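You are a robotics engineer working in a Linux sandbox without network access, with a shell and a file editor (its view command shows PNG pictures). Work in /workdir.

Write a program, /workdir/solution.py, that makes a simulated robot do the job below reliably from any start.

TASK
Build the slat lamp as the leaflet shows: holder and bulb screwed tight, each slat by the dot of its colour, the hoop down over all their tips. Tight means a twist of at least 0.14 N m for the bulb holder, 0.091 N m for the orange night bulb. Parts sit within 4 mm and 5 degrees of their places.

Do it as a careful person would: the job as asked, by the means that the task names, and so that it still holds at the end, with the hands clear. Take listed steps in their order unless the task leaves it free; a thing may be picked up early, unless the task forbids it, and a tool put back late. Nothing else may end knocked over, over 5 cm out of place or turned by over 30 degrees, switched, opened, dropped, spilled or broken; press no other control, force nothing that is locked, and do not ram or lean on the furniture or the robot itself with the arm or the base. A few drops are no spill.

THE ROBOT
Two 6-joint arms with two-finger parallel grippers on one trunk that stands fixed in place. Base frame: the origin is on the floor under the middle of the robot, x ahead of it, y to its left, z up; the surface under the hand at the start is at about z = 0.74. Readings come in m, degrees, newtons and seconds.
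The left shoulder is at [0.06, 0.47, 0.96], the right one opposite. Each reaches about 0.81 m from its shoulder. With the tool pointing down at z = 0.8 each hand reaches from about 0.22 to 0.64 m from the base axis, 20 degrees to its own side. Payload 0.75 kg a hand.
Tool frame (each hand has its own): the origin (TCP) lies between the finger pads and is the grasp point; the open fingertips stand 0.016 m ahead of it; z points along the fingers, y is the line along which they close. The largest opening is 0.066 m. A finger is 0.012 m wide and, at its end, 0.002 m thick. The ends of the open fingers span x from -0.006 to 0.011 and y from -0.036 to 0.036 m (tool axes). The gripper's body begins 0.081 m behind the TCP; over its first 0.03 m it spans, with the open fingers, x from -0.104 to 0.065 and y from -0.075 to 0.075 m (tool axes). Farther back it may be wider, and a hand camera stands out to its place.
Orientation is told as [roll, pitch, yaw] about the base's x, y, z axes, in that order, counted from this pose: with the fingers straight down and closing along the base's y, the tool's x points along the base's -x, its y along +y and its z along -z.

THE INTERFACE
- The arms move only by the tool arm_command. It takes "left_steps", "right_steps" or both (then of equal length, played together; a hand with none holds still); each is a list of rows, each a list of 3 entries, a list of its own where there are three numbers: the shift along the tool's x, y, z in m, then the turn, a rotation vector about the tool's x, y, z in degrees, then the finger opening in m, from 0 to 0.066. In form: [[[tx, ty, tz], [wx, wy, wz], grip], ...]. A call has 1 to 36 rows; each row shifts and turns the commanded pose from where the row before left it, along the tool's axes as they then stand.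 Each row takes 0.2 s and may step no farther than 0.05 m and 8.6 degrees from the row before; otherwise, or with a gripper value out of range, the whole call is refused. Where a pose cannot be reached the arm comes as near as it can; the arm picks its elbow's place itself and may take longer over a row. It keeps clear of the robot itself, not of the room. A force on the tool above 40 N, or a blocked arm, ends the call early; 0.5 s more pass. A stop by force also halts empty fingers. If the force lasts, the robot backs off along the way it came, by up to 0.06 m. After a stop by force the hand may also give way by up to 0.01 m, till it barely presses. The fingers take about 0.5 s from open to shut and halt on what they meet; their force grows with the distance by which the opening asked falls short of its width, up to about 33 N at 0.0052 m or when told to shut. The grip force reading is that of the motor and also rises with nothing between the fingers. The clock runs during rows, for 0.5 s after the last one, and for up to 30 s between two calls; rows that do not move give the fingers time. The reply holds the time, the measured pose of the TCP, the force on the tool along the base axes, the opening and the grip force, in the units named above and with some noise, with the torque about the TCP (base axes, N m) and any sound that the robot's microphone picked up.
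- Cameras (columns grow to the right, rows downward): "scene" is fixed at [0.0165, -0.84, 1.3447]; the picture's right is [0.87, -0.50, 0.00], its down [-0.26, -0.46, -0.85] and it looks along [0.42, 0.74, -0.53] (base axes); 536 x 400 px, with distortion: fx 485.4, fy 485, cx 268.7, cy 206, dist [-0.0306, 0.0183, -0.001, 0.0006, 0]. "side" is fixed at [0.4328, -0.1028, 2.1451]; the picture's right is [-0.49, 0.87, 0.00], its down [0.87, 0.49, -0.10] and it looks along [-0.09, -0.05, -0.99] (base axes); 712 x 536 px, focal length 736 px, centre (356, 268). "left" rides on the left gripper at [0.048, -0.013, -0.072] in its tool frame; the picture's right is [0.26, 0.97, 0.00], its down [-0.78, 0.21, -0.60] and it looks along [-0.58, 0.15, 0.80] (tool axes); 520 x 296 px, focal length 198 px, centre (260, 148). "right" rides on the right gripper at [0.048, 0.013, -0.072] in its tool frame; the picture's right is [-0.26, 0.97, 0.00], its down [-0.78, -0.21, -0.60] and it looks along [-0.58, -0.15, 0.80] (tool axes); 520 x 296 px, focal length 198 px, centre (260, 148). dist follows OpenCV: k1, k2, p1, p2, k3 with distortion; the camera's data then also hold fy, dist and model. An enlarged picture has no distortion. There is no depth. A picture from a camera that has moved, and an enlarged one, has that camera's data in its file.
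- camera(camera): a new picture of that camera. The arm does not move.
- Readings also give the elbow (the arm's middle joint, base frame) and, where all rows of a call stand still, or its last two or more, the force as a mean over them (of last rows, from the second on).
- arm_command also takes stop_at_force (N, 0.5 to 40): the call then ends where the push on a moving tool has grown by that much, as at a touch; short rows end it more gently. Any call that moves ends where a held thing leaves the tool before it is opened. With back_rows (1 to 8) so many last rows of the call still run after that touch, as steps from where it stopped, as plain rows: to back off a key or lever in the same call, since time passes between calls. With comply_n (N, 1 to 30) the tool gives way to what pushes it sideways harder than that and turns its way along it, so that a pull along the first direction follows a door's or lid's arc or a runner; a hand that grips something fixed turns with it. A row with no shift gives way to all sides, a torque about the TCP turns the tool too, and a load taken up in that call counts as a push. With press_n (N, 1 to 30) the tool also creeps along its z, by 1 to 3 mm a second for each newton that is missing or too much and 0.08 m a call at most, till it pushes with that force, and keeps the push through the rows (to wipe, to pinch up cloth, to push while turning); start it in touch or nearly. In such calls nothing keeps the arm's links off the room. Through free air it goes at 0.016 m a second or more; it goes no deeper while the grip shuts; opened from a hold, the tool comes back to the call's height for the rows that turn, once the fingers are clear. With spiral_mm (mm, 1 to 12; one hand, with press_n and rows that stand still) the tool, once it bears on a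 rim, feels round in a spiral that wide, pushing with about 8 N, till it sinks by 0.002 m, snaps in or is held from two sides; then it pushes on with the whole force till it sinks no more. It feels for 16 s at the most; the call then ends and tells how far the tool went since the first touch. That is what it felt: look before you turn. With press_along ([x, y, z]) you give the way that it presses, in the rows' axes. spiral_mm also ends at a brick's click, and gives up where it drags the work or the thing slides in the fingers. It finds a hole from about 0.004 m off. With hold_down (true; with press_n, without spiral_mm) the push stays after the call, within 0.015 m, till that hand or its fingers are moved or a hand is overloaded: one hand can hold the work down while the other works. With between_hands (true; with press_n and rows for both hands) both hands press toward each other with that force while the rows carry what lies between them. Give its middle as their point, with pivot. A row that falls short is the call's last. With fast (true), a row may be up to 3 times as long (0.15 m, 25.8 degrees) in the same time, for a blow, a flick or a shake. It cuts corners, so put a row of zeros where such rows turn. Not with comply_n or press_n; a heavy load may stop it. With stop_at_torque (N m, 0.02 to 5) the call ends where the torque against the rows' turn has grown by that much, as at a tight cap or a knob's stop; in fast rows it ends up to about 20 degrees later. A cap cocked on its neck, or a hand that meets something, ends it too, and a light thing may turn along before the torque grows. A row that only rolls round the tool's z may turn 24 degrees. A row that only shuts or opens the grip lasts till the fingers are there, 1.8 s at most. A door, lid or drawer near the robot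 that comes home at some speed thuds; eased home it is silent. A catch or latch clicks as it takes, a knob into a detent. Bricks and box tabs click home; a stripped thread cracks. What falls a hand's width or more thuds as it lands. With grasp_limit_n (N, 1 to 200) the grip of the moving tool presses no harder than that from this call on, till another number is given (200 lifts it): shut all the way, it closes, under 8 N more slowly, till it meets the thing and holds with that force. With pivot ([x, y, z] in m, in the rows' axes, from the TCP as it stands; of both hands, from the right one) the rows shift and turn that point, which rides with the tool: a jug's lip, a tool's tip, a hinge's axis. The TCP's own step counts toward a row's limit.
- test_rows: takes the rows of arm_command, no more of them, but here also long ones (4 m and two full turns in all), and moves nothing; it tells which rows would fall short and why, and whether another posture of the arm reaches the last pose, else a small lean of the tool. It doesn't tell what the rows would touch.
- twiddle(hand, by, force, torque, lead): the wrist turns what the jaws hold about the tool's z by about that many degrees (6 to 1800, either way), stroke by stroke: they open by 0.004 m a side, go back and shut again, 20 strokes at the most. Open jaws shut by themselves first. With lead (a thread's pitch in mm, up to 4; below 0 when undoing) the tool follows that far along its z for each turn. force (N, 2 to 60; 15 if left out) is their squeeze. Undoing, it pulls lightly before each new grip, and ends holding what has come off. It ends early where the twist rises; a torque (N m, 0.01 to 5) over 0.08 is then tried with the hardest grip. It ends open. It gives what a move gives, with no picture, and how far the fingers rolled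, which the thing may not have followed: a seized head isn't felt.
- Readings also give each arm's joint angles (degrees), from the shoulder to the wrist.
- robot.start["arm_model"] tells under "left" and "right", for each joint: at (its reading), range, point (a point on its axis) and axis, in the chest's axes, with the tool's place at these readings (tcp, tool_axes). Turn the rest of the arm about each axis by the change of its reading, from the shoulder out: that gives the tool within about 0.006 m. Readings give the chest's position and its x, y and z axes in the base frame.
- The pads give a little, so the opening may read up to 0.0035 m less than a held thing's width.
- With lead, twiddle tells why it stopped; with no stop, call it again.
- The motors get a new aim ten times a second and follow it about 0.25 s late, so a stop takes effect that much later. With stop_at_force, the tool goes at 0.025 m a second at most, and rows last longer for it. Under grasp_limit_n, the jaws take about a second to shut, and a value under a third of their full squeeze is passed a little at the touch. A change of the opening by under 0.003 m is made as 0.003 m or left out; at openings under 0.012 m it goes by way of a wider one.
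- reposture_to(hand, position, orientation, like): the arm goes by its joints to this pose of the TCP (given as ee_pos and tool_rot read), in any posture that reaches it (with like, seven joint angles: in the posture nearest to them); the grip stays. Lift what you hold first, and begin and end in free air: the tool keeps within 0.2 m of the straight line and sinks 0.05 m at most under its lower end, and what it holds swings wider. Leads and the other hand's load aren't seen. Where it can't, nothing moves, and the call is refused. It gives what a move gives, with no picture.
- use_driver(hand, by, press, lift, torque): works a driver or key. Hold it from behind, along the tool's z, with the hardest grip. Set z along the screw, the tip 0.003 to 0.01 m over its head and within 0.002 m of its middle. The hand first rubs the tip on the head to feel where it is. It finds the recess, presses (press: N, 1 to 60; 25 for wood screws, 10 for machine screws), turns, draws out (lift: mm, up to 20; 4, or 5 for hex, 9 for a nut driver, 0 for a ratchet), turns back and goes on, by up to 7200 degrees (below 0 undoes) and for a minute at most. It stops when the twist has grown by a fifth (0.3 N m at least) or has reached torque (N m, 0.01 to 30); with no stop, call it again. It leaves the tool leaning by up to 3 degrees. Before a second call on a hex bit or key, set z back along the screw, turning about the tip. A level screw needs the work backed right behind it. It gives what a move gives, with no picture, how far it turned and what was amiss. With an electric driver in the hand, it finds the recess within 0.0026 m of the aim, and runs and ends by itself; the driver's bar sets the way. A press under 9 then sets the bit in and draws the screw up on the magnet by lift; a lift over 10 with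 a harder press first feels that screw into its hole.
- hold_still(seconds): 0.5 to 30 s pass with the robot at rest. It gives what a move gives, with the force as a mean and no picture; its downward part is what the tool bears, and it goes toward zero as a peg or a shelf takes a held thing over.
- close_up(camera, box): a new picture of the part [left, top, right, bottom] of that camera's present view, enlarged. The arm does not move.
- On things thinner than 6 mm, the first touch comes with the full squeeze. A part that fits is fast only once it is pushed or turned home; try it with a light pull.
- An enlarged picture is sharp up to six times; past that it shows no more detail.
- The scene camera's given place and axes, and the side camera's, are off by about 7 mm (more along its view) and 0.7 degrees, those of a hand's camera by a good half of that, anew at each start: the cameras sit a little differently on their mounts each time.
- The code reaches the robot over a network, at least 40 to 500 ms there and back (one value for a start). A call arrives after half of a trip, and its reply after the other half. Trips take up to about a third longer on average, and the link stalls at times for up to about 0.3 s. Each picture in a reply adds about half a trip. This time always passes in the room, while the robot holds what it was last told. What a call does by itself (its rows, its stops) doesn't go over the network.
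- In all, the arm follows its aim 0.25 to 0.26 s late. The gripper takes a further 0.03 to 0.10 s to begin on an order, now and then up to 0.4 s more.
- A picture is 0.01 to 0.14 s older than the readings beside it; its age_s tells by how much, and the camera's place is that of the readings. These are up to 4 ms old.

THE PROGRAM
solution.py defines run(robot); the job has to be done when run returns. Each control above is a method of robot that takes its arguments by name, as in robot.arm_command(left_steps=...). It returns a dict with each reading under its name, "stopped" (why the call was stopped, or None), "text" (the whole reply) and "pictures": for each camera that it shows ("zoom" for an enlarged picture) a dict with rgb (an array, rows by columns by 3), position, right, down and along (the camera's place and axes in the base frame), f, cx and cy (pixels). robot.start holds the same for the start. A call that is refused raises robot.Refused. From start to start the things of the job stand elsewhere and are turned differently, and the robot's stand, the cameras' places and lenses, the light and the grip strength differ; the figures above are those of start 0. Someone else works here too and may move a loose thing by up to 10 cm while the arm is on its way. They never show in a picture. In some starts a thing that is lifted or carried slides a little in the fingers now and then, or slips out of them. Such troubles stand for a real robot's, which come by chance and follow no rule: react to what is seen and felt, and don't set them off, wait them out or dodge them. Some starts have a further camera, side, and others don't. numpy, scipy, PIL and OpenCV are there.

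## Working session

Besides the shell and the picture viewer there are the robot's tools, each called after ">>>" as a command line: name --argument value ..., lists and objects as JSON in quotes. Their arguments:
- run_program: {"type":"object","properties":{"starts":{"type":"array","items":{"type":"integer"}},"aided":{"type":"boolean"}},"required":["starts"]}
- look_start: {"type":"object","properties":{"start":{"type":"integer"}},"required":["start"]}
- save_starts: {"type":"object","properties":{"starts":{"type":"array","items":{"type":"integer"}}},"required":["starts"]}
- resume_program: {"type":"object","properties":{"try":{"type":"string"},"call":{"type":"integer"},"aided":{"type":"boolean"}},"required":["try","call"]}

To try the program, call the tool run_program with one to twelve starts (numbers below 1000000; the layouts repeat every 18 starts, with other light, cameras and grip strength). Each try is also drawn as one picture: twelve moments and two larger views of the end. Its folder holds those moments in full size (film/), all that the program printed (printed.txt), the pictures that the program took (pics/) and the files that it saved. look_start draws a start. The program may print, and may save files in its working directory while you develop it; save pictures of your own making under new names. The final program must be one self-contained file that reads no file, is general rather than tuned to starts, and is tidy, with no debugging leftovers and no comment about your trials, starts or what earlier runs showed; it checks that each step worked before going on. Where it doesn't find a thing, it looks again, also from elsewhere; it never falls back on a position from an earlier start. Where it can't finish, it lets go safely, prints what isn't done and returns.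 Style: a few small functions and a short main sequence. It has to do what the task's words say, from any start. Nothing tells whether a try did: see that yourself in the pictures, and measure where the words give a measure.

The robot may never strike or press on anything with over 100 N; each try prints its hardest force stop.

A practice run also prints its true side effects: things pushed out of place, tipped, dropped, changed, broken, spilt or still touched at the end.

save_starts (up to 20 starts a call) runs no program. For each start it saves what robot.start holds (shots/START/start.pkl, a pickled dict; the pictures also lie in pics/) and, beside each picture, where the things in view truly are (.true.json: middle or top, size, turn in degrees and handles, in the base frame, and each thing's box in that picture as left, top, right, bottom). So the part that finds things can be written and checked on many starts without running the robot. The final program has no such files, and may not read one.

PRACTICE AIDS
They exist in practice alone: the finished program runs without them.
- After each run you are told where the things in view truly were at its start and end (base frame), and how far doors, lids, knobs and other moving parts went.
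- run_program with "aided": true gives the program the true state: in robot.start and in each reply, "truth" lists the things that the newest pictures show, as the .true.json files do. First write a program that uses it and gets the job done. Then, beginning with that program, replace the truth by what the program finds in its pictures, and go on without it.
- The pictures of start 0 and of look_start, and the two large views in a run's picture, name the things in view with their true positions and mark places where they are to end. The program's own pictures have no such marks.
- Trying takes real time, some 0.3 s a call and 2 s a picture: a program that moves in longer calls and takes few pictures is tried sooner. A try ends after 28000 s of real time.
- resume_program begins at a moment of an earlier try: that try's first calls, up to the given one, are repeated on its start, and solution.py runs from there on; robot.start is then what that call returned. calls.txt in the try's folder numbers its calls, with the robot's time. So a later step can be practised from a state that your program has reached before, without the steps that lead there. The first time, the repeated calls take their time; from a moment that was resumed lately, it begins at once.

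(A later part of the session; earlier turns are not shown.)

View /workdir/m.png

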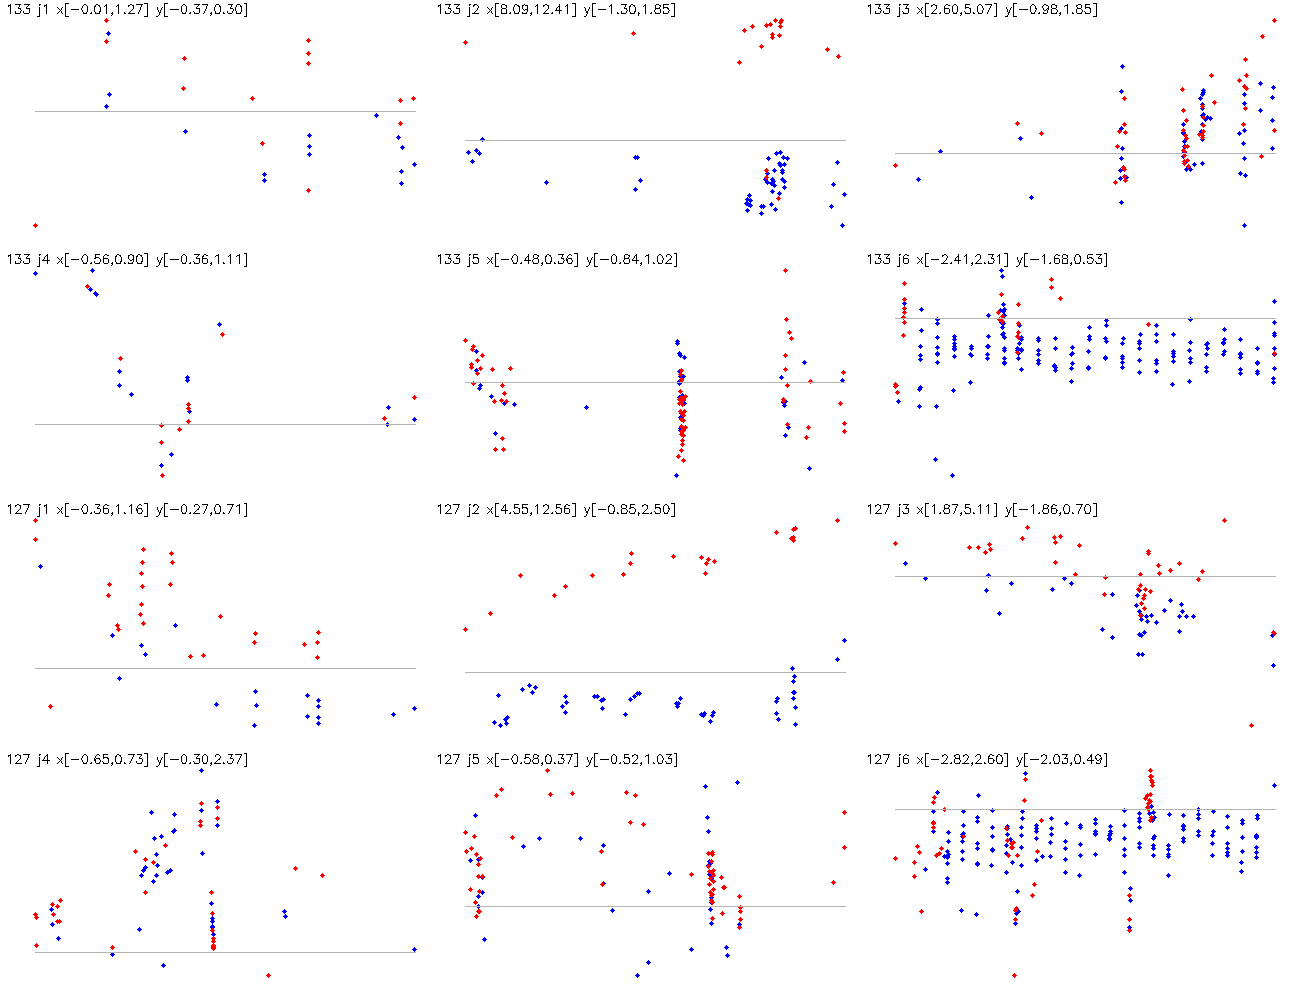

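```bash
cd /workdir && ls && wc -l src/*.py && cat src/10_head.py src/20_arm.py
```

```text
__pycache__
dev
m.png
m_scene0.png
m_scene1.png
mk.sh
mont.py
pics
runs
shots
solution.py
src
start0
summ.py
  181 src/10_head.py
  166 src/20_arm.py
  129 src/25_room.py
   77 src/30_lamp.py
  177 src/40_sight.py
  104 src/50_moves.py
  129 src/60_look.py
  152 src/65_find.py
   81 src/70_handle.py
   70 src/80_build.py
 1266 total
"""Builds the slat lamp: holder, bulb, twelve slats and the hoop, in the leaflet's order.

The arms' readings are some degrees off, so each arm first calibrates itself on the dots of the
lamp's base. After that every part is measured in the hand cameras before it is taken, while it is
held and once it is placed. Lengths are in metres, angles in radians, places in the base frame.
"""
import itertools
from collections import namedtuple
from functools import cached_property

import cv2
import numpy as np
from scipy.ndimage import gaussian_filter
from scipy.optimize import least_squares, linear_sum_assignment
from scipy.sparse.csgraph import dijkstra
from scipy.spatial.transform import Rotation
from scipy.special import softmax

MM, DEG = 0.001, np.pi / 180
X, Y, Z = np.eye(3)

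# The kit.
TABLE_Z, MAT_Z, RACK_Z, DISC_Z = 0.740, 0.751, 0.766, 0.781
DOT_RING, DOT_RADIUS, SLOT_RING = 57 * MM, 4.3 * MM, 48 * MM
SLOT_ANGLES, SLOT_DEPTH = np.arange(12) * 30 * DEG, 16 * MM
SLOT_ORDER = (0, 1, 11, 2, 3, 4, 8, 9, 10, 5, 6, 7)  # as in the leaflet: far, left, right, near
SLAT, FOOT = np.array([18, 3, 125]) * MM, np.array([[-9, 0, 0], [9, 0, 0]]) * MM
SLAT_COLOURS = ("red", "yellow", "green", "blue")
HUES = {"red": (1, 0.5), "yellow": (0.3, 2.2), "green": (-0.55, 0.85), "blue": (-0.35, -0.2),  # as hue() gives them
        "cream": (0.07, 0.22), "orange": (0.36, 0.9), "brown": (0.35, 0.33)}

# The arms.
UPPER_ARM, FOREARM, HAND, REACH = 0.30594, 0.3, 0.1997, 0.602
JOINT_LOW = np.array([-170, -178, 0, -170, 12, -171]) * DEG
JOINT_HIGH = np.array([170, -12, 143, 170, 122, 171]) * DEG
FRICTION = np.array([0.15, 1.05, 0.25, 0.1, 0.05, 0.05]) * DEG
WIDE, LIFT = 66 * MM, 28 * MM
CLEAR = 0.42  # how clearly a part has to show


class Trouble(Exception):
    """A step that did not work."""


# ---------------------------------------------------------------- geometry

def unit(v):
    return v / np.linalg.norm(v, axis=-1, keepdims=True)


def turn(rotvec):
    return Rotation.from_rotvec(rotvec).as_matrix()


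def rotvec(matrix):
    return Rotation.from_matrix(matrix).as_rotvec()


def about(axis, angle):
    """Rotation matrices about the x, y or z axis (0, 1, 2), for one angle or an array of them."""
    i, j = (axis + 1) % 3, (axis + 2) % 3
    m = np.zeros(np.shape(angle) + (3, 3))
    m[..., axis, axis] = 1
    m[..., i, i] = m[..., j, j] = np.cos(angle)
    m[..., j, i] = np.sin(angle)
    m[..., i, j] = -m[..., j, i]
    return m


def heading(angle):
    return np.stack([np.cos(angle), np.sin(angle), np.zeros_like(angle)], -1)


def pose(position=(0, 0, 0), axes=np.eye(3)):
    position = np.asarray(position, float)
    m = np.zeros(np.broadcast_shapes(position.shape[:-1], axes.shape[:-2]) + (4, 4))
    m[..., :3, :3], m[..., :3, 3], m[..., 3, 3] = axes, position, 1
    return m


def place(frame, points):
    """Points given in a frame, in the frame's parent."""
    return points @ frame[:3, :3].T + frame[:3, 3]


def shifted(frame, shift):
    return pose(shift) @ frame


def nudged(frame, change):
    """The frame after a shift and a turn (six numbers) along and about its own axes."""
    return frame @ pose(change[:3], turn(change[3:6]))


def sizes(*six):
    """Three shifts in mm and three turns in degrees."""
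    return np.array(six) * np.repeat([MM, DEG], 3)


def pointing(direction):
    """Axes with z along a direction that is not plumb, and x as far up as it can be."""
    z = unit(direction)
    y = unit(np.cross(z, Z))
    return np.stack([np.cross(y, z), y, z], -1)


def downward(yaw, lean=0.0, roll=0.0):
    """Axes of a tool that points down, turned by yaw, then tipped about its own y and x."""
    return about(2, yaw) @ np.diag([-1.0, 1, -1]) @ about(1, lean) @ about(0, roll)


inverse = np.linalg.inv
WRIST_TO_TOOL = np.array([[0, 0, 1.0], [0, 1, 0], [-1, 0, 0]])


def links(shoulder, q):
    """Elbow, wrist and tool frame at the joint angles q, given the frame in which the shoulder is fixed."""
    upper = shoulder[:3, :3] @ about(2, q[..., 0]) @ about(1, q[..., 1])
    fore = upper @ about(1, q[..., 2])
    axes = fore @ about(0, q[..., 3]) @ about(1, q[..., 4]) @ about(0, q[..., 5]) @ WRIST_TO_TOOL
    elbow = shoulder[:3, 3] + UPPER_ARM * upper[..., 0]
    wrist = elbow + FOREARM * fore[..., 0]
    return elbow, wrist, pose(wrist + HAND * axes[..., 2], axes)


def joint_angles(shoulder, tool):
    """Joint angles, elbow up, for a tool frame; the arm is straight where it is out of reach."""
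    tool = inverse(shoulder) @ tool
    w = tool[..., :3, 3] - HAND * tool[..., :3, 2]
    span = np.linalg.norm(w, axis=-1)
    bend = np.arccos(np.clip((span ** 2 - UPPER_ARM ** 2 - FOREARM ** 2) / (2 * UPPER_ARM * FOREARM), -1, 1))
    waist = np.arctan2(w[..., 1], w[..., 0])
    lift = -np.arcsin(w[..., 2] / span) - np.arctan2(FOREARM * np.sin(bend), UPPER_ARM + FOREARM * np.cos(bend))
    m = np.swapaxes(about(2, waist) @ about(1, lift + bend), -1, -2) @ tool[..., :3, :3] @ WRIST_TO_TOOL.T
    return np.stack([waist, lift, bend, np.arctan2(m[..., 1, 0], -m[..., 2, 0]),
                     np.arccos(np.clip(m[..., 0, 0], -1, 1)), np.arctan2(m[..., 0, 1], m[..., 0, 2])], -1)


def camera_frame(picture):
    axes = np.array([picture["right"], picture["down"], picture["along"]]).T
    return pose(picture["position"], turn(rotvec(axes)))


class View:
    """A picture together with the true frame of its camera."""

    def __init__(self, picture, frame, joints=None):
        self.rgb = np.asarray(picture["rgb"])
        self.smooth = cv2.GaussianBlur(self.rgb, (0, 0), 0.8)
        self.hiding = np.zeros((0, 4))  # balls that may hide things in it
        self.focal, self.centre = picture["f"], np.array([picture["cx"], picture["cy"]])
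        self.frame, self.joints = frame, joints

    def pixels(self, points, frame=None):
        frame = self.frame if frame is None else frame
        local = (points - frame[:3, 3]) @ frame[:3, :3]
        return local[..., :2] / np.maximum(local[..., 2:], 1e-3) * self.focal + self.centre

    def shows(self, pixels, margin=1):
        return np.all((pixels > margin) & (pixels < np.array(self.rgb.shape[1::-1]) - margin), -1)

    def sees(self, points, margin=1):
        return self.shows(self.pixels(points), margin) & in_sight(self.frame[:3, 3], points, self.hiding)

    def colours(self, pixels, image=None):
        """Colours at a two-dimensional array of pixels."""
        image = self.rgb if image is None else image
        u = np.clip(pixels - 0.5, -9, 9999).astype(np.float32)
        return cv2.remap(image, u, None, cv2.INTER_LINEAR, borderMode=cv2.BORDER_REPLICATE).astype(np.float32)

    def from_above(self, middle, half, step):
        """The level square round a point as seen from straight above: columns along x, rows along y."""
        return self.colours(self.pixels(level_grid(middle, half, step)))


def level_grid(middle, half, step):
    count = int(round(half / step))
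    line = np.arange(-count, count + 1) * step
    return middle + line[None, :, None] * X + line[:, None, None] * Y


# ---------------------------------------------------------------- the arms

class Arm:
    """One arm with its hand camera. Its poses are true ones: the readings corrected by calibration."""

    # How large the errors may be: joint offsets, shift and turn of the shoulder, shift and turn of the camera.
    ERROR_SIZE = np.r_[np.array([1, 0.6, 0.5, 2.5, 2.5, 4]) * DEG, sizes(8, 8, 8, 0.6, 0.6, 0.6), sizes(4, 4, 4, 0.4, 0.4, 0.4)]

    def __init__(self, robot, side):
        self.robot, self.side, self.reply = robot, side, robot.start
        self.read_shoulder = pose(np.add(robot.start["chest position"], robot.start["arm_model"][side]["point"][1]))
        self.command = self.read_pose()
        self.read_mount = inverse(self.command) @ camera_frame(robot.start["pictures"][side])
        self.size = np.array(robot.start["pictures"][side]["rgb"].shape[1::-1])
        self.lens = View(robot.start["pictures"][side], None)
        self.errors, self.sightings = np.zeros(18), []
        self.goal, self.drive, self.moves_since_stop = self.joints(), np.zeros(6), np.inf
        self.opening, self.load, self.hold, self.parked = WIDE, None, None, False

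    def read(self, name):
        return np.array(self.reply[f"{self.side}_{name}"], float)

    def read_pose(self):
        axes = Rotation.from_euler("xyz", self.read("tool_rot"), degrees=True).as_matrix()
        return pose(self.read("ee_pos"), axes @ downward(0.0))

    def joints(self):
        return joint_angles(self.read_shoulder, self.read_pose())

    @property
    def shoulder(self):
        return nudged(self.read_shoulder, self.errors[6:12])

    @property
    def mount(self):
        return nudged(self.read_mount, self.errors[12:])

    def tool(self, q=None):
        return links(self.shoulder, (self.joints() if q is None else q) + self.errors[:6])[2]

    def solve(self, tool):
        return joint_angles(self.shoulder, tool) - self.errors[:6]

    def reaches(self, tool, reach=REACH):
        q = self.solve(tool)
        span = np.linalg.norm(tool[..., :3, 3] - HAND * tool[..., :3, 2] - self.shoulder[:3, 3], axis=-1)
        return (span < reach) & np.all((q > JOINT_LOW) & (q < JOINT_HIGH), -1)

    def balls(self):
        """Balls that fill the hand and what it holds, in the tool's frame."""
        if self.load is None:
            return hand_balls(self.opening)
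        return np.r_[hand_balls(self.read("width")), place_balls(self.hold, self.load.balls)]

    def body(self):
        """Boxes round upper arm, forearm, hand and fingers."""
        elbow, wrist, tool = links(self.shoulder, self.joints() + self.errors[:6])
        return [beam(self.shoulder[:3, 3], elbow, 0.09), beam(elbow, wrist, 0.08),
                Thing("hand", tool @ pose([-0.022, 0, -0.24]), (0.19, 0.165, 0.176)),
                Thing("fingers", tool @ pose([0, 0, -0.064]), (0.06, self.opening + 0.054, 0.08))]

    def send(self, commands, **options):
        """Plays commanded tool frames, one a row."""
        for first in range(0, len(commands), 36):
            rows = []
            for command in commands[first:first + 36]:
                step = inverse(self.command) @ command
                rows.append([step[:3, 3].tolist(), (rotvec(step[:3, :3]) / DEG).tolist(), float(self.opening)])
                self.command = command
            self.reply = self.robot.arm_command(**{f"{self.side}_steps": rows}, **options)
            if self.load is not None:
                self.load.frame = self.tool() @ self.hold
            if self.reply["stopped"] or "out of reach" in self.reply["text"]:
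                self.command, self.goal, self.moves_since_stop = self.read_pose(), self.joints(), 0
                raise Trouble(f"the {self.side} arm {self.reply['stopped'] or 'fell short'}")

    def follow(self, path, rest=1):
        """Runs through joint angles, one set a row, leading each joint by what its friction holds back."""
        commands, self.parked = [], False
        for q in list(path) + [path[-1]] * rest:
            change = q - self.goal
            self.drive = np.where(abs(change) > 0.02 * DEG, np.sign(change), self.drive)
            commands.append(links(self.read_shoulder, q + FRICTION * self.drive)[2])
            self.goal = q
        self.send(commands)

    def catch_up(self):
        """A stop leaves the commanded pose in doubt; the ends of the next free moves tell where it is."""
        self.moves_since_stop += 1
        self.goal = self.goal + (self.joints() - self.goal) / self.moves_since_stop
        self.command = links(self.read_shoulder, self.goal + FRICTION * self.drive)[2]

    def swing(self, *corners):
        """Moves through sets of joint angles, easing in and out of each."""
        path, start = [], self.goal
        for end in corners:
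            tools = self.tool(np.linspace(start, end, 9))
            steps = inverse(tools[:-1]) @ tools[1:]
            rows = 8 * max(np.linalg.norm(steps[:, :3, 3], axis=1).max() / 0.022,
                           np.linalg.norm(rotvec(steps[:, :3, :3]), axis=1).max() / (4.8 * DEG))
            ease = (1 - np.cos(np.linspace(0, np.pi, int(rows) + 4)[1:])) / 2
            path += list(start + ease[:, None] * (end - start))
            start = end
        self.follow(path)
        self.catch_up()

    def slide(self, target, step=5 * MM):
        """Moves the tool in a straight line."""
        start = self.tool(self.goal)
        shift, spin = target[:3, 3] - start[:3, 3], rotvec(target[:3, :3] @ start[:3, :3].T)
        rows = int(max(np.linalg.norm(shift) / step, np.linalg.norm(spin) / (3 * DEG))) + 1
        part = np.linspace(0, 1, rows + 1)[1:, None]
        self.follow(self.solve(pose(start[:3, 3] + part * shift, turn(part * spin) @ start[:3, :3])))

    def rise(self, height=LIFT):
        self.slide(shifted(self.tool(self.goal), height * Z))
        self.catch_up()

    def steer(self, target, height, hold=np.eye(4)):
        """Brings the tool, or a frame that it holds, down to a height over target. Tells what it is off then."""
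        def miss():
            return (self.tool() @ hold - target)[:3, 3] - height * Z

        shift = -miss() * [0.8, 0.8, 1]
        self.slide(shifted(self.tool(self.goal), np.r_[shift[:2], min(shift[2], -0.3 * MM)]))
        return miss()

    def grip(self, opening, **options):
        self.opening = opening
        self.send([self.command] * 3, **options)
        return self.read("width")

    def look(self, points=None):
        """A new picture, enlarged round the given points if there are any."""
        if points is None:
            reply = self.robot.camera(camera=self.side)
        else:
            pixels = np.clip(self.lens.pixels(points, self.tool() @ self.mount), 0, self.size)
            low, high = pixels.min(0), pixels.max(0)
            size = self.size * np.clip(((high - low) / self.size).max(), 1 / 6, 1)
            corner = np.clip((low + high - size) / 2, 0, self.size - size)
            reply = self.robot.close_up(camera=self.side, box=np.r_[corner, corner + size].round().astype(int).tolist())
        picture, = reply["pictures"].values()
        q = joint_angles(self.read_shoulder, camera_frame(picture) @ inverse(self.read_mount))
        return View(picture, self.tool(q) @ self.mount, q)

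    def calibrate(self, lamp, loose):
        """Fits the arm's errors to all that it has seen of the lamp's dots; if loose, the lamp's frame too."""
        def misfit(scaled):
            self.errors = scaled[:18] * self.ERROR_SIZE
            dots = dots_of(nudged(lamp, scaled[18:] * freedom))
            cameras = self.tool(np.array([view.joints for view, _, _ in self.sightings])) @ self.mount
            off = [(view.pixels(dots[numbers], camera) - pixels).ravel() / view.focal * 1000
                   for camera, (view, numbers, pixels) in zip(cameras, self.sightings)]
            return np.concatenate(off + [scaled])

        freedom = sizes(100, 100, 0, 0, 0, 10) * loose
        best = np.r_[self.errors / self.ERROR_SIZE, np.zeros(6)]
        for loss in ("linear", "soft_l1"):
            best = least_squares(misfit, best, loss=loss).x
        misfit(best)
        for view, _, _ in self.sightings:
            view.frame = self.tool(view.joints) @ self.mount
        return nudged(lamp, best[18:] * freedom)
```

```bash
cd /workdir && cat src/25_room.py src/50_moves.py src/60_look.py
```

```text
# ---------------------------------------------------------------- keeping clear of things

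class Thing:
    """Something that takes up room: a box of this size that stands on the origin of its frame."""

    def __init__(self, name, frame, size, colour=None):
        self.name, self.frame, self.size, self.colour = name, frame, np.array(size, float), colour
        self.on_lamp = False

    def distances(self, points):
        outside = abs((points - self.middle) @ self.frame[:3, :3]) - self.size / 2
        return np.linalg.norm(np.maximum(outside, 0), axis=-1) + np.minimum(outside.max(-1), 0)

    @property
    def middle(self):
        return place(self.frame, Z * self.size / 2)

    @property
    def corners(self):
        return place(self.frame, np.array(list(itertools.product((-0.5, 0.5), (-0.5, 0.5), (0, 1)))) * self.size)

    @cached_property
    def balls(self):
        """Balls that fill it, as rows of x, y, z and radius in its own frame."""
        radius = max(self.size.min() / 2, 3 * MM)
        room = np.maximum(self.size / 2 - radius, 0)
        centres = itertools.product(*(np.linspace(-r, r, int(np.ceil(r / radius)) + 1) for r in room))
        return np.array([(x, y, z + self.size[2] / 2, radius) for x, y, z in centres])


CLUTTER = Thing("whatever else lies about", pose([0.6, 0, TABLE_Z - 0.2]), (2, 3, 0.28))


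def place_balls(frame, balls):
    return np.c_[place(frame, balls[:, :3]), balls[:, 3]]


def beam(start, end, width):
    return Thing("arm", pose(start, pointing(end - start)), (width, width, np.linalg.norm(end - start)))


def hand_balls(opening):
    """Balls that fill a gripper, as rows of x, y, z and radius in the tool's frame."""
    balls = [(0, y, -88, 24) for y in range(-60, 61, 20)] + [(x, 0, -118, 29) for x in (-88, -62, -36)]
    balls += [(53, y, -84, 17) for y in (-24, -8, 8, 24)] + [(36, 0, -108, 24), (0, 0, -125, 36)]
    balls += [(0, 0, z, 45) for z in (-165, -200)]
    for z, side in itertools.product((15, 11, 6, 0, -7, -15, -25, -37, -50, -64), (-1, 1)):
        half_width, outer, radius = (np.interp(z, (-55, -15, 16), along) for along in ((28, 16, 6), (27, 14, 2), (10, 6, 1)))
        balls += [(2 + x * (half_width - radius), side * (opening / MM / 2 + outer - radius), z, radius) for x in (-1, 0, 1)]
    return np.array(balls) * MM


def gaps(arm, q, things, balls):
    """How far the arm, with these balls at its tool, is from the nearest thing at each set of joint angles."""
    elbow, wrist, tool = links(arm.shoulder, q + arm.errors[:6])
    forearm = wrist[:, None] + np.linspace(0.15, 1, 6)[:, None] * (elbow - wrist)[:, None]
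    centres = np.concatenate([balls[:, :3] @ np.swapaxes(tool[:, :3, :3], 1, 2) + tool[:, None, :3, 3], forearm], 1)
    radii = np.broadcast_to(np.r_[balls[:, 3], [0.04] * 6], centres.shape[:2])
    result = np.full(radii.shape, 0.05)
    for thing in things:
        extent = abs(thing.frame[:3, :3]) @ thing.size / 2
        near = (abs(centres - thing.middle) - extent).max(-1) < radii + 0.05
        result[near] = np.minimum(result[near], thing.distances(centres[near]) - radii[near])
    return result.min(1, initial=0.05)


def waypoints(arm, start, end, count):
    """Joint angles at random round the way between two sets of them, most of them higher up."""
    random = np.random.default_rng(count)
    ends = arm.tool(np.array([start, end]))[random.integers(2, size=count)]
    shifts = random.normal(0, 0.03, (count, 3)) + random.uniform(0, 0.16, (count, 1)) * Z
    lifted = shifted(ends, shifts)
    between = start + random.uniform(-0.2, 1.2, (count, 1)).clip(0, 1) * (end - start)
    between += random.normal(0, np.array([5, 6, 14, 8, 12, 10]) * DEG, (count, 6))
    between[:, 1] -= random.uniform(0, 25 * DEG, count)
    between = between.clip(JOINT_LOW + DEG, JOINT_HIGH - DEG)
    return np.r_[arm.solve(lifted[arm.reaches(lifted)]), between[arm.reaches(arm.tool(between))]]


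def find_route(arm, end, things, balls):
    """Corners of a way to the joint angles end that keeps clear of the things."""
    ends = np.array([arm.goal, end])
    end_gaps, end_heights = gaps(arm, ends, things, balls), gaps(arm, ends, [CLUTTER], balls)
    end_places = arm.tool(ends)[:, :3, 3]

    def clear(q, margin):
        away = np.linalg.norm(arm.tool(q)[:, None, :3, 3] - end_places, axis=2)
        return ((gaps(arm, q, things, balls) > np.minimum(margin, (end_gaps - 1.5 * MM + 0.2 * away).min(1)))
                & (gaps(arm, q, [CLUTTER], balls) > np.minimum(0, (end_heights - 10 * MM + 0.3 * away).min(1))))

    for margin, count in ((22 * MM, 60), (16 * MM, 120), (11 * MM, 250)):
        nodes = waypoints(arm, *ends, count)
        nodes = np.r_[ends, nodes[clear(nodes, margin)]]
        lengths = np.linalg.norm((nodes[:, None] - nodes) * [0.55, 0.55, 0.4, 0.25, 0.3, 0.15], axis=2)
        costs, proven = lengths + 0.08, set()
        for _ in range(4 * count):
            total, before = dijkstra(costs, indices=0, return_predecessors=True)
            if np.isinf(total[1]):
                break
            chain = [1]
            while chain[0]:
                chain.insert(0, before[chain[0]])
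            for a, b in set(zip(chain, chain[1:])) - proven:
                if not clear(np.linspace(nodes[a], nodes[b], int(lengths[a, b] / (8 * MM)) + 3), margin).all():
                    costs[a, b] = costs[b, a] = 0
                    break
                proven.add((a, b))
            else:
                return nodes[chain[1:]]
    raise Trouble(f"there is no free way for the {arm.side} arm")


def fixtures(board):
    """What stands still round the lamp's base: table, mat, the robot's plate, racks, stand and leaflet."""
    def block(name, x, y, z, size, tip=0.0):
        return Thing(name, board @ pose([x, y, z - DISC_Z], about(1, tip)), size)

    return [Thing("table", pose([0.6, 0, TABLE_Z - 0.2]), (2, 3, 0.2)),
            Thing("robot's plate", pose([-0.1, 0, TABLE_Z]), (0.62, 1.3, 0.1)),
            *(Thing("shoulder", pose([0.06, y, TABLE_Z]), (0.14, 0.14, 0.26)) for y in (-0.47, 0.47)),
            block("mat", -0.015, 0, TABLE_Z, (0.32, 0.76, MAT_Z - TABLE_Z)),
            block("plate", 0, 0, MAT_Z, (0.15, 0.15, 0.02)),
            block("disc", 0, 0, MAT_Z, (0.125, 0.125, DISC_Z - MAT_Z)),
            block("rack", -0.012, 0.155, MAT_Z, (0.28, 0.032, RACK_Z - MAT_Z)),
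            block("rack", -0.012, -0.155, MAT_Z, (0.28, 0.032, RACK_Z - MAT_Z)),
            block("stand", 0.0495, -0.3, MAT_Z, (0.028, 0.028, RACK_Z - MAT_Z)),
            block("leaflet", 0.208, 0, TABLE_Z - 0.023, (0.1, 0.45, 0.31), 27 * DEG)]


# ---------------------------------------------------------------- choosing how to move a thing

Grasp = namedtuple("Grasp", "tool cost width opening")  # tool: the tool's frame in the thing's
Move = namedtuple("Move", "cost arm source grasp target")


def pinch(point, axes):
    """The tool frame that has the middle of the fingers' ends at a point."""
    return pose(point - axes @ np.array([3, 0, 9]) * MM, axes)


def slat_grasps():
    """Near the tip: by the faces, best with a lean at which the hand's camera sees the foot, or by the edges."""
    grasps = []
    for lean, flip in itertools.product(range(-70, 71, 5), (0, 180)):
        cost = abs(lean + 5) / 12 + 3 * (not -15 <= lean <= 10)
        for depth in (6, 12):
            tool = pinch(Z * (SLAT[2] - depth * MM), downward(flip * DEG, lean * DEG))
            grasps.append(Grasp(tool, cost + (depth < 10), SLAT[1], 13 * MM))
        tool = pinch(Z * (SLAT[2] - 13 * MM), downward((flip + 90) * DEG, lean * DEG))
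        grasps.append(Grasp(tool, cost + 12, SLAT[0], 24 * MM))
    return grasps


def round_grasps(heights, width, extra=0):
    """Across a round body at heights on its axis, with the hand tipped from its top end by any angle."""
    grasps = []
    for height, tip, flip, spin in itertools.product(heights, range(35, 140, 10), (0, 1), range(-36, 37, 9)):
        axes = about(2, spin * DEG) @ downward(flip * np.pi, (1 - 2 * flip) * tip * DEG)
        short = (1 + abs(spin) / 12) * MM * (axes[:, 2] * [1, 1, 0])  # keeps the lower finger off the mat
        cost = abs(spin) / 12 + abs(tip - 55) / 30 + abs(height - heights[0]) / 8 + extra
        grasps.append(Grasp(pinch(height * MM * Z - short, axes), cost, width, width + 10 * MM))
    return grasps


def hoop_grasps():
    """By the wall, with one finger inside."""
    return [Grasp(pinch(np.array([0, 48.5, 9]) * MM, downward(flip * DEG, lean * DEG)), abs(lean) / 15, 22 * MM, 34 * MM)
            for lean, flip in itertools.product(range(-60, 61, 10), (0, 180))]


def likenesses(name, frame):
    """The frames in which a part takes up the same room in the same way."""
    if name == "slat":
        return frame @ pose(axes=about(2, np.array([0, np.pi])))
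    if abs(frame[2, 2]) > 0.8:
        return frame @ pose(axes=about(2, np.arange(24) * 15 * DEG))
    return pose(frame[:3, 3], pointing(frame[:3, 2]))[None]


def awkwardness(arm, tools, opening, things):
    """What speaks against the hand going straight down to each of these frames; infinite where it cannot."""
    both = np.stack([tools, shifted(tools, LIFT * Z)])
    possible = arm.reaches(both).all(0) & (tools[..., 2, 2] < -0.3)
    cost = np.full(possible.shape, np.inf)
    if possible.any():
        q = arm.solve(both[:, possible])
        gap = gaps(arm, q.reshape(-1, 6), things, hand_balls(opening)).reshape(2, -1).min(0) / MM
        strain = np.maximum(0, 25 * DEG - q[1, :, 2]) * 8 + np.maximum(0, 25 * DEG - q[0, :, 4]) * 8
        cost[possible] = np.where(gap > -1, 20 / (abs(gap) + 2) + 20 * (gap < 0), np.inf) + strain + 0.2 * abs(q[0, :, 3:]) @ [1, 0, 1]
    return cost


def grasp_costs(frames, choices, things):
    """Half the cost of a move, for each of the thing's frames and each choice of arm and grasp."""
    costs = np.zeros((len(frames), len(choices)))
    for arm, opening in {(arm, grasp.opening) for arm, grasp in choices}:
        alike = [k for k, choice in enumerate(choices) if choice[0] is arm and choice[1].opening == opening]
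        costs[:, alike] = awkwardness(arm, frames[:, None] @ np.array([choices[k][1].tool for k in alike]), opening, things)
    return costs + [(grasp.cost + (arm.side == "left") + 6) / 2 for arm, grasp in choices]


def plan_move(arms, thing, target, things, rests=np.zeros((0, 4, 4))):
    """The first move of the least awkward way to the target, by way of the rests if that helps."""
    others = [other for other in things if other is not thing]
    sources, targets = likenesses(thing.name, thing.frame), likenesses(thing.name, target)
    choices = list(itertools.product(arms, KINDS[thing.name].grasps))
    costs = grasp_costs(np.r_[sources, targets], choices, others)
    useful = np.union1d(*(np.argsort(part.min(0))[:100] for part in np.split(costs, [len(sources)])))
    if len(rests):
        choices = [choices[k] for k in useful]
        costs = np.r_[costs[:, useful], grasp_costs(rests, choices, others)]
    frames = np.r_[sources, targets, rests]
    steps = np.array([(row + costs).min(1) for row in costs])
    to_go = dijkstra(steps, indices=len(sources) + np.arange(len(targets)), min_only=True)
    totals = (steps + to_go)[:len(sources), len(sources):]
    start, end = np.add(np.unravel_index(totals.argmin(), totals.shape), (0, len(sources)))
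    arm, grasp = choices[(costs[start] + costs[end]).argmin()]
    return Move(totals.min(), arm, frames[start], grasp, frames[end])


def slot_frame(slot):
    """The frame of a slat in a slot, in the lamp's frame."""
    return pose(SLOT_RING * heading(SLOT_ANGLES[slot]) - SLOT_DEPTH * Z, about(2, SLOT_ANGLES[slot] + np.pi / 2))


# Per part: its box, the ways to take it, the grip's force and how far it enters what takes it.
Kind = namedtuple("Kind", "size grasps force entry")
KINDS = {"slat": Kind(SLAT, slat_grasps(), 200, SLOT_DEPTH),
         "holder": Kind(np.array([29.5, 29.5, 38]) * MM, round_grasps((22, 30, 10), 29.5 * MM), 200, 3.5 * MM),
         "bulb": Kind(np.array([25.5, 25.5, 60]) * MM, round_grasps((38, 45), 25.5 * MM) + round_grasps((11,), 13 * MM, 3), 200, 13.4 * MM),
         "hoop": Kind(np.array([119, 119, 15]) * MM, hoop_grasps(), 200, 8 * MM)}


# ---------------------------------------------------------------- the room: getting about and looking

class Room:
    """The arms, and all that is known of where things are."""

    def __init__(self, robot):
        self.arms = [Arm(robot, "right"), Arm(robot, "left")]
        self.lamp = self.board = None  # the lamp's base stands in stops on a board, and both can shift
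        self.dot_colours = None
        self.parts = []

    def other(self, arm):
        return self.arms[arm is self.arms[0]]

    def things(self):
        if self.board is None:
            return [Thing("all that stands about", pose([0.6, 0, TABLE_Z]), (2, 3, 0.18))]
        return fixtures(self.board) + self.parts

    def obstacles(self, arm):
        return [thing for thing in self.things() if thing is not arm.load] + self.other(arm).body()

    def hiding(self, subject, arms=None):
        """Balls that fill what may hide a thing: the other parts, the woodwork and the hands."""
        things = [thing for thing in self.things() if thing is not subject and thing.size.max() < 0.3 and thing.name != "plate"]
        hands = [place_balls(arm.tool(), hand_balls(arm.read("width"))) for arm in arms or self.arms]
        return np.concatenate(hands + [place_balls(thing.frame, thing.balls) for thing in things])

    def ground(self, point):
        """The height of what a thing would lie on at this point."""
        return max(thing.corners[:, 2].max() for thing in fixtures(self.board)
                   if thing.name in ("table", "mat", "disc") and thing.distances(np.r_[point[:2], thing.middle[2]]) < 0)

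    def gap(self, thing, frame):
        """How far a thing at this frame would be from all else but the table and the mat."""
        balls = place_balls(frame, thing.balls)
        return min((other.distances(balls[:, :3]) - balls[:, 3]).min() for other in self.things()
                   if other is not thing and other.name not in ("table", "mat"))

    def move_lamp(self, lamp):
        shift = pose((lamp - self.lamp)[:3, 3] * [1, 1, 0])
        for part in self.parts:
            if all(part is not arm.load for arm in self.arms):
                part.frame = (lamp @ inverse(self.lamp) if part.on_lamp else shift) @ part.frame
        self.lamp, self.board = lamp, shift @ self.board


def park(room, arm):
    if not arm.parked:
        spot = pose([0.3, arm.read_shoulder[1, 3], 1.05], downward(0.0))
        arm.swing(*find_route(arm, arm.solve(spot), room.obstacles(arm), arm.balls()))
        arm.parked = True


def travel(room, arm, tool):
    """Brings a hand to a frame by a free way, with the other one out of the way unless it holds something."""
    if room.other(arm).load is None:
        park(room, room.other(arm))
    arm.swing(*find_route(arm, arm.solve(tool), room.obstacles(arm), arm.balls()))


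def vantages(arm, point, distances):
    """Tool frames within reach that aim the hand's camera at a point, and the directions from it to the camera."""
    bearing, tilt, spin, distance = np.array(list(itertools.product(
        range(0, 360, 20), range(5, 80, 12), range(0, 360, 30), distances))).T
    gaze = about(2, bearing * DEG) @ about(1, np.pi - tilt * DEG) @ about(2, spin * DEG)
    axes = gaze @ about(1, 22 * DEG)
    tools = pose(point - distance[:, None] * gaze[:, :, 2] - axes @ arm.mount[:3, 3], axes)
    possible = arm.reaches(tools, REACH - 8 * MM)
    return tools[possible], -gaze[possible, :, 2], distance[possible]


def sees(arm, tool, points, hiding):
    """Which of the points the hand's camera would see with the tool at a frame."""
    camera = tool @ arm.mount
    balls = np.r_[hiding, place_balls(tool, hand_balls(arm.read("width")))]
    return arm.lens.shows(arm.lens.pixels(points, camera), 5) & in_sight(camera[:3, 3], points, balls)


def find_vantage(room, arms, points, subject, wish):
    """The arm and tool frame that see the points best; wish gives the cost of each direction to look from."""
    best = (np.inf, None, None)
    for arm in arms:
        tools, directions, distances = vantages(arm, points.mean(0), (0.18, 0.24, 0.31, 0.39))
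        q, hiding = arm.solve(tools), room.hiding(subject, [room.other(arm)])
        costs = wish(directions) + 6 * distances + 0.15 * abs(q - arm.goal).sum(1) + 0.5 * arm.parked
        things = room.obstacles(arm) + [CLUTTER]
        order = np.argsort(costs)[:1000]
        for k in order[gaps(arm, q[order], things, arm.balls()) > 18 * MM]:
            if costs[k] < best[0]:
                cost = costs[k] + 8 * np.mean(~sees(arm, tools[k], points, hiding))
                best = min(best, (cost, arm, tools[k]), key=lambda choice: choice[0])
    if best[1] is None:
        raise Trouble("there is no place to look from")
    return best[1:]


def padded(points, margin):
    return (points[:, None] + margin * np.r_[np.eye(3), -np.eye(3)]).reshape(-1, 3)


def look(room, arm, points, subject=None):
    """An enlarged picture of the points that knows what may hide the subject in it."""
    view = arm.look(points)
    balls = room.hiding(subject)
    depth = (balls[:, :3] - view.frame[:3, 3]) @ view.frame[:3, 2]
    view.hiding = balls[(depth > 0) & view.shows(view.pixels(balls[:, :3]), -(view.focal * balls[:, 3] / depth)[:, None])]
    return view


def look_from(room, arms, points, subject, wish, margin=20 * MM):
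    arm, tool = find_vantage(room, arms, points, subject, wish)
    travel(room, arm, tool)
    return look(room, arm, padded(points, margin), subject)


def see_lamp(room, arm):
    """The frame of the lamp's base by those of its dots that this hand's camera sees from where it is."""
    dots = dots_of(room.lamp)
    shown = sees(arm, arm.tool(), dots, room.hiding(None))
    if shown.sum() >= 3:
        view = arm.look(padded(dots[shown], 12 * MM))
        numbers, pixels = find_dots(view, room.lamp, 5 * MM)
        if len(numbers) >= 3:
            level = pose(np.r_[room.lamp[:2, 3], DISC_Z], about(2, rotvec(room.lamp[:3, :3])[2]))
            return fit_lamp(view, level, numbers, pixels, sizes(3, 3, 2, 0.4, 0.4, 1))
    return room.lamp
```

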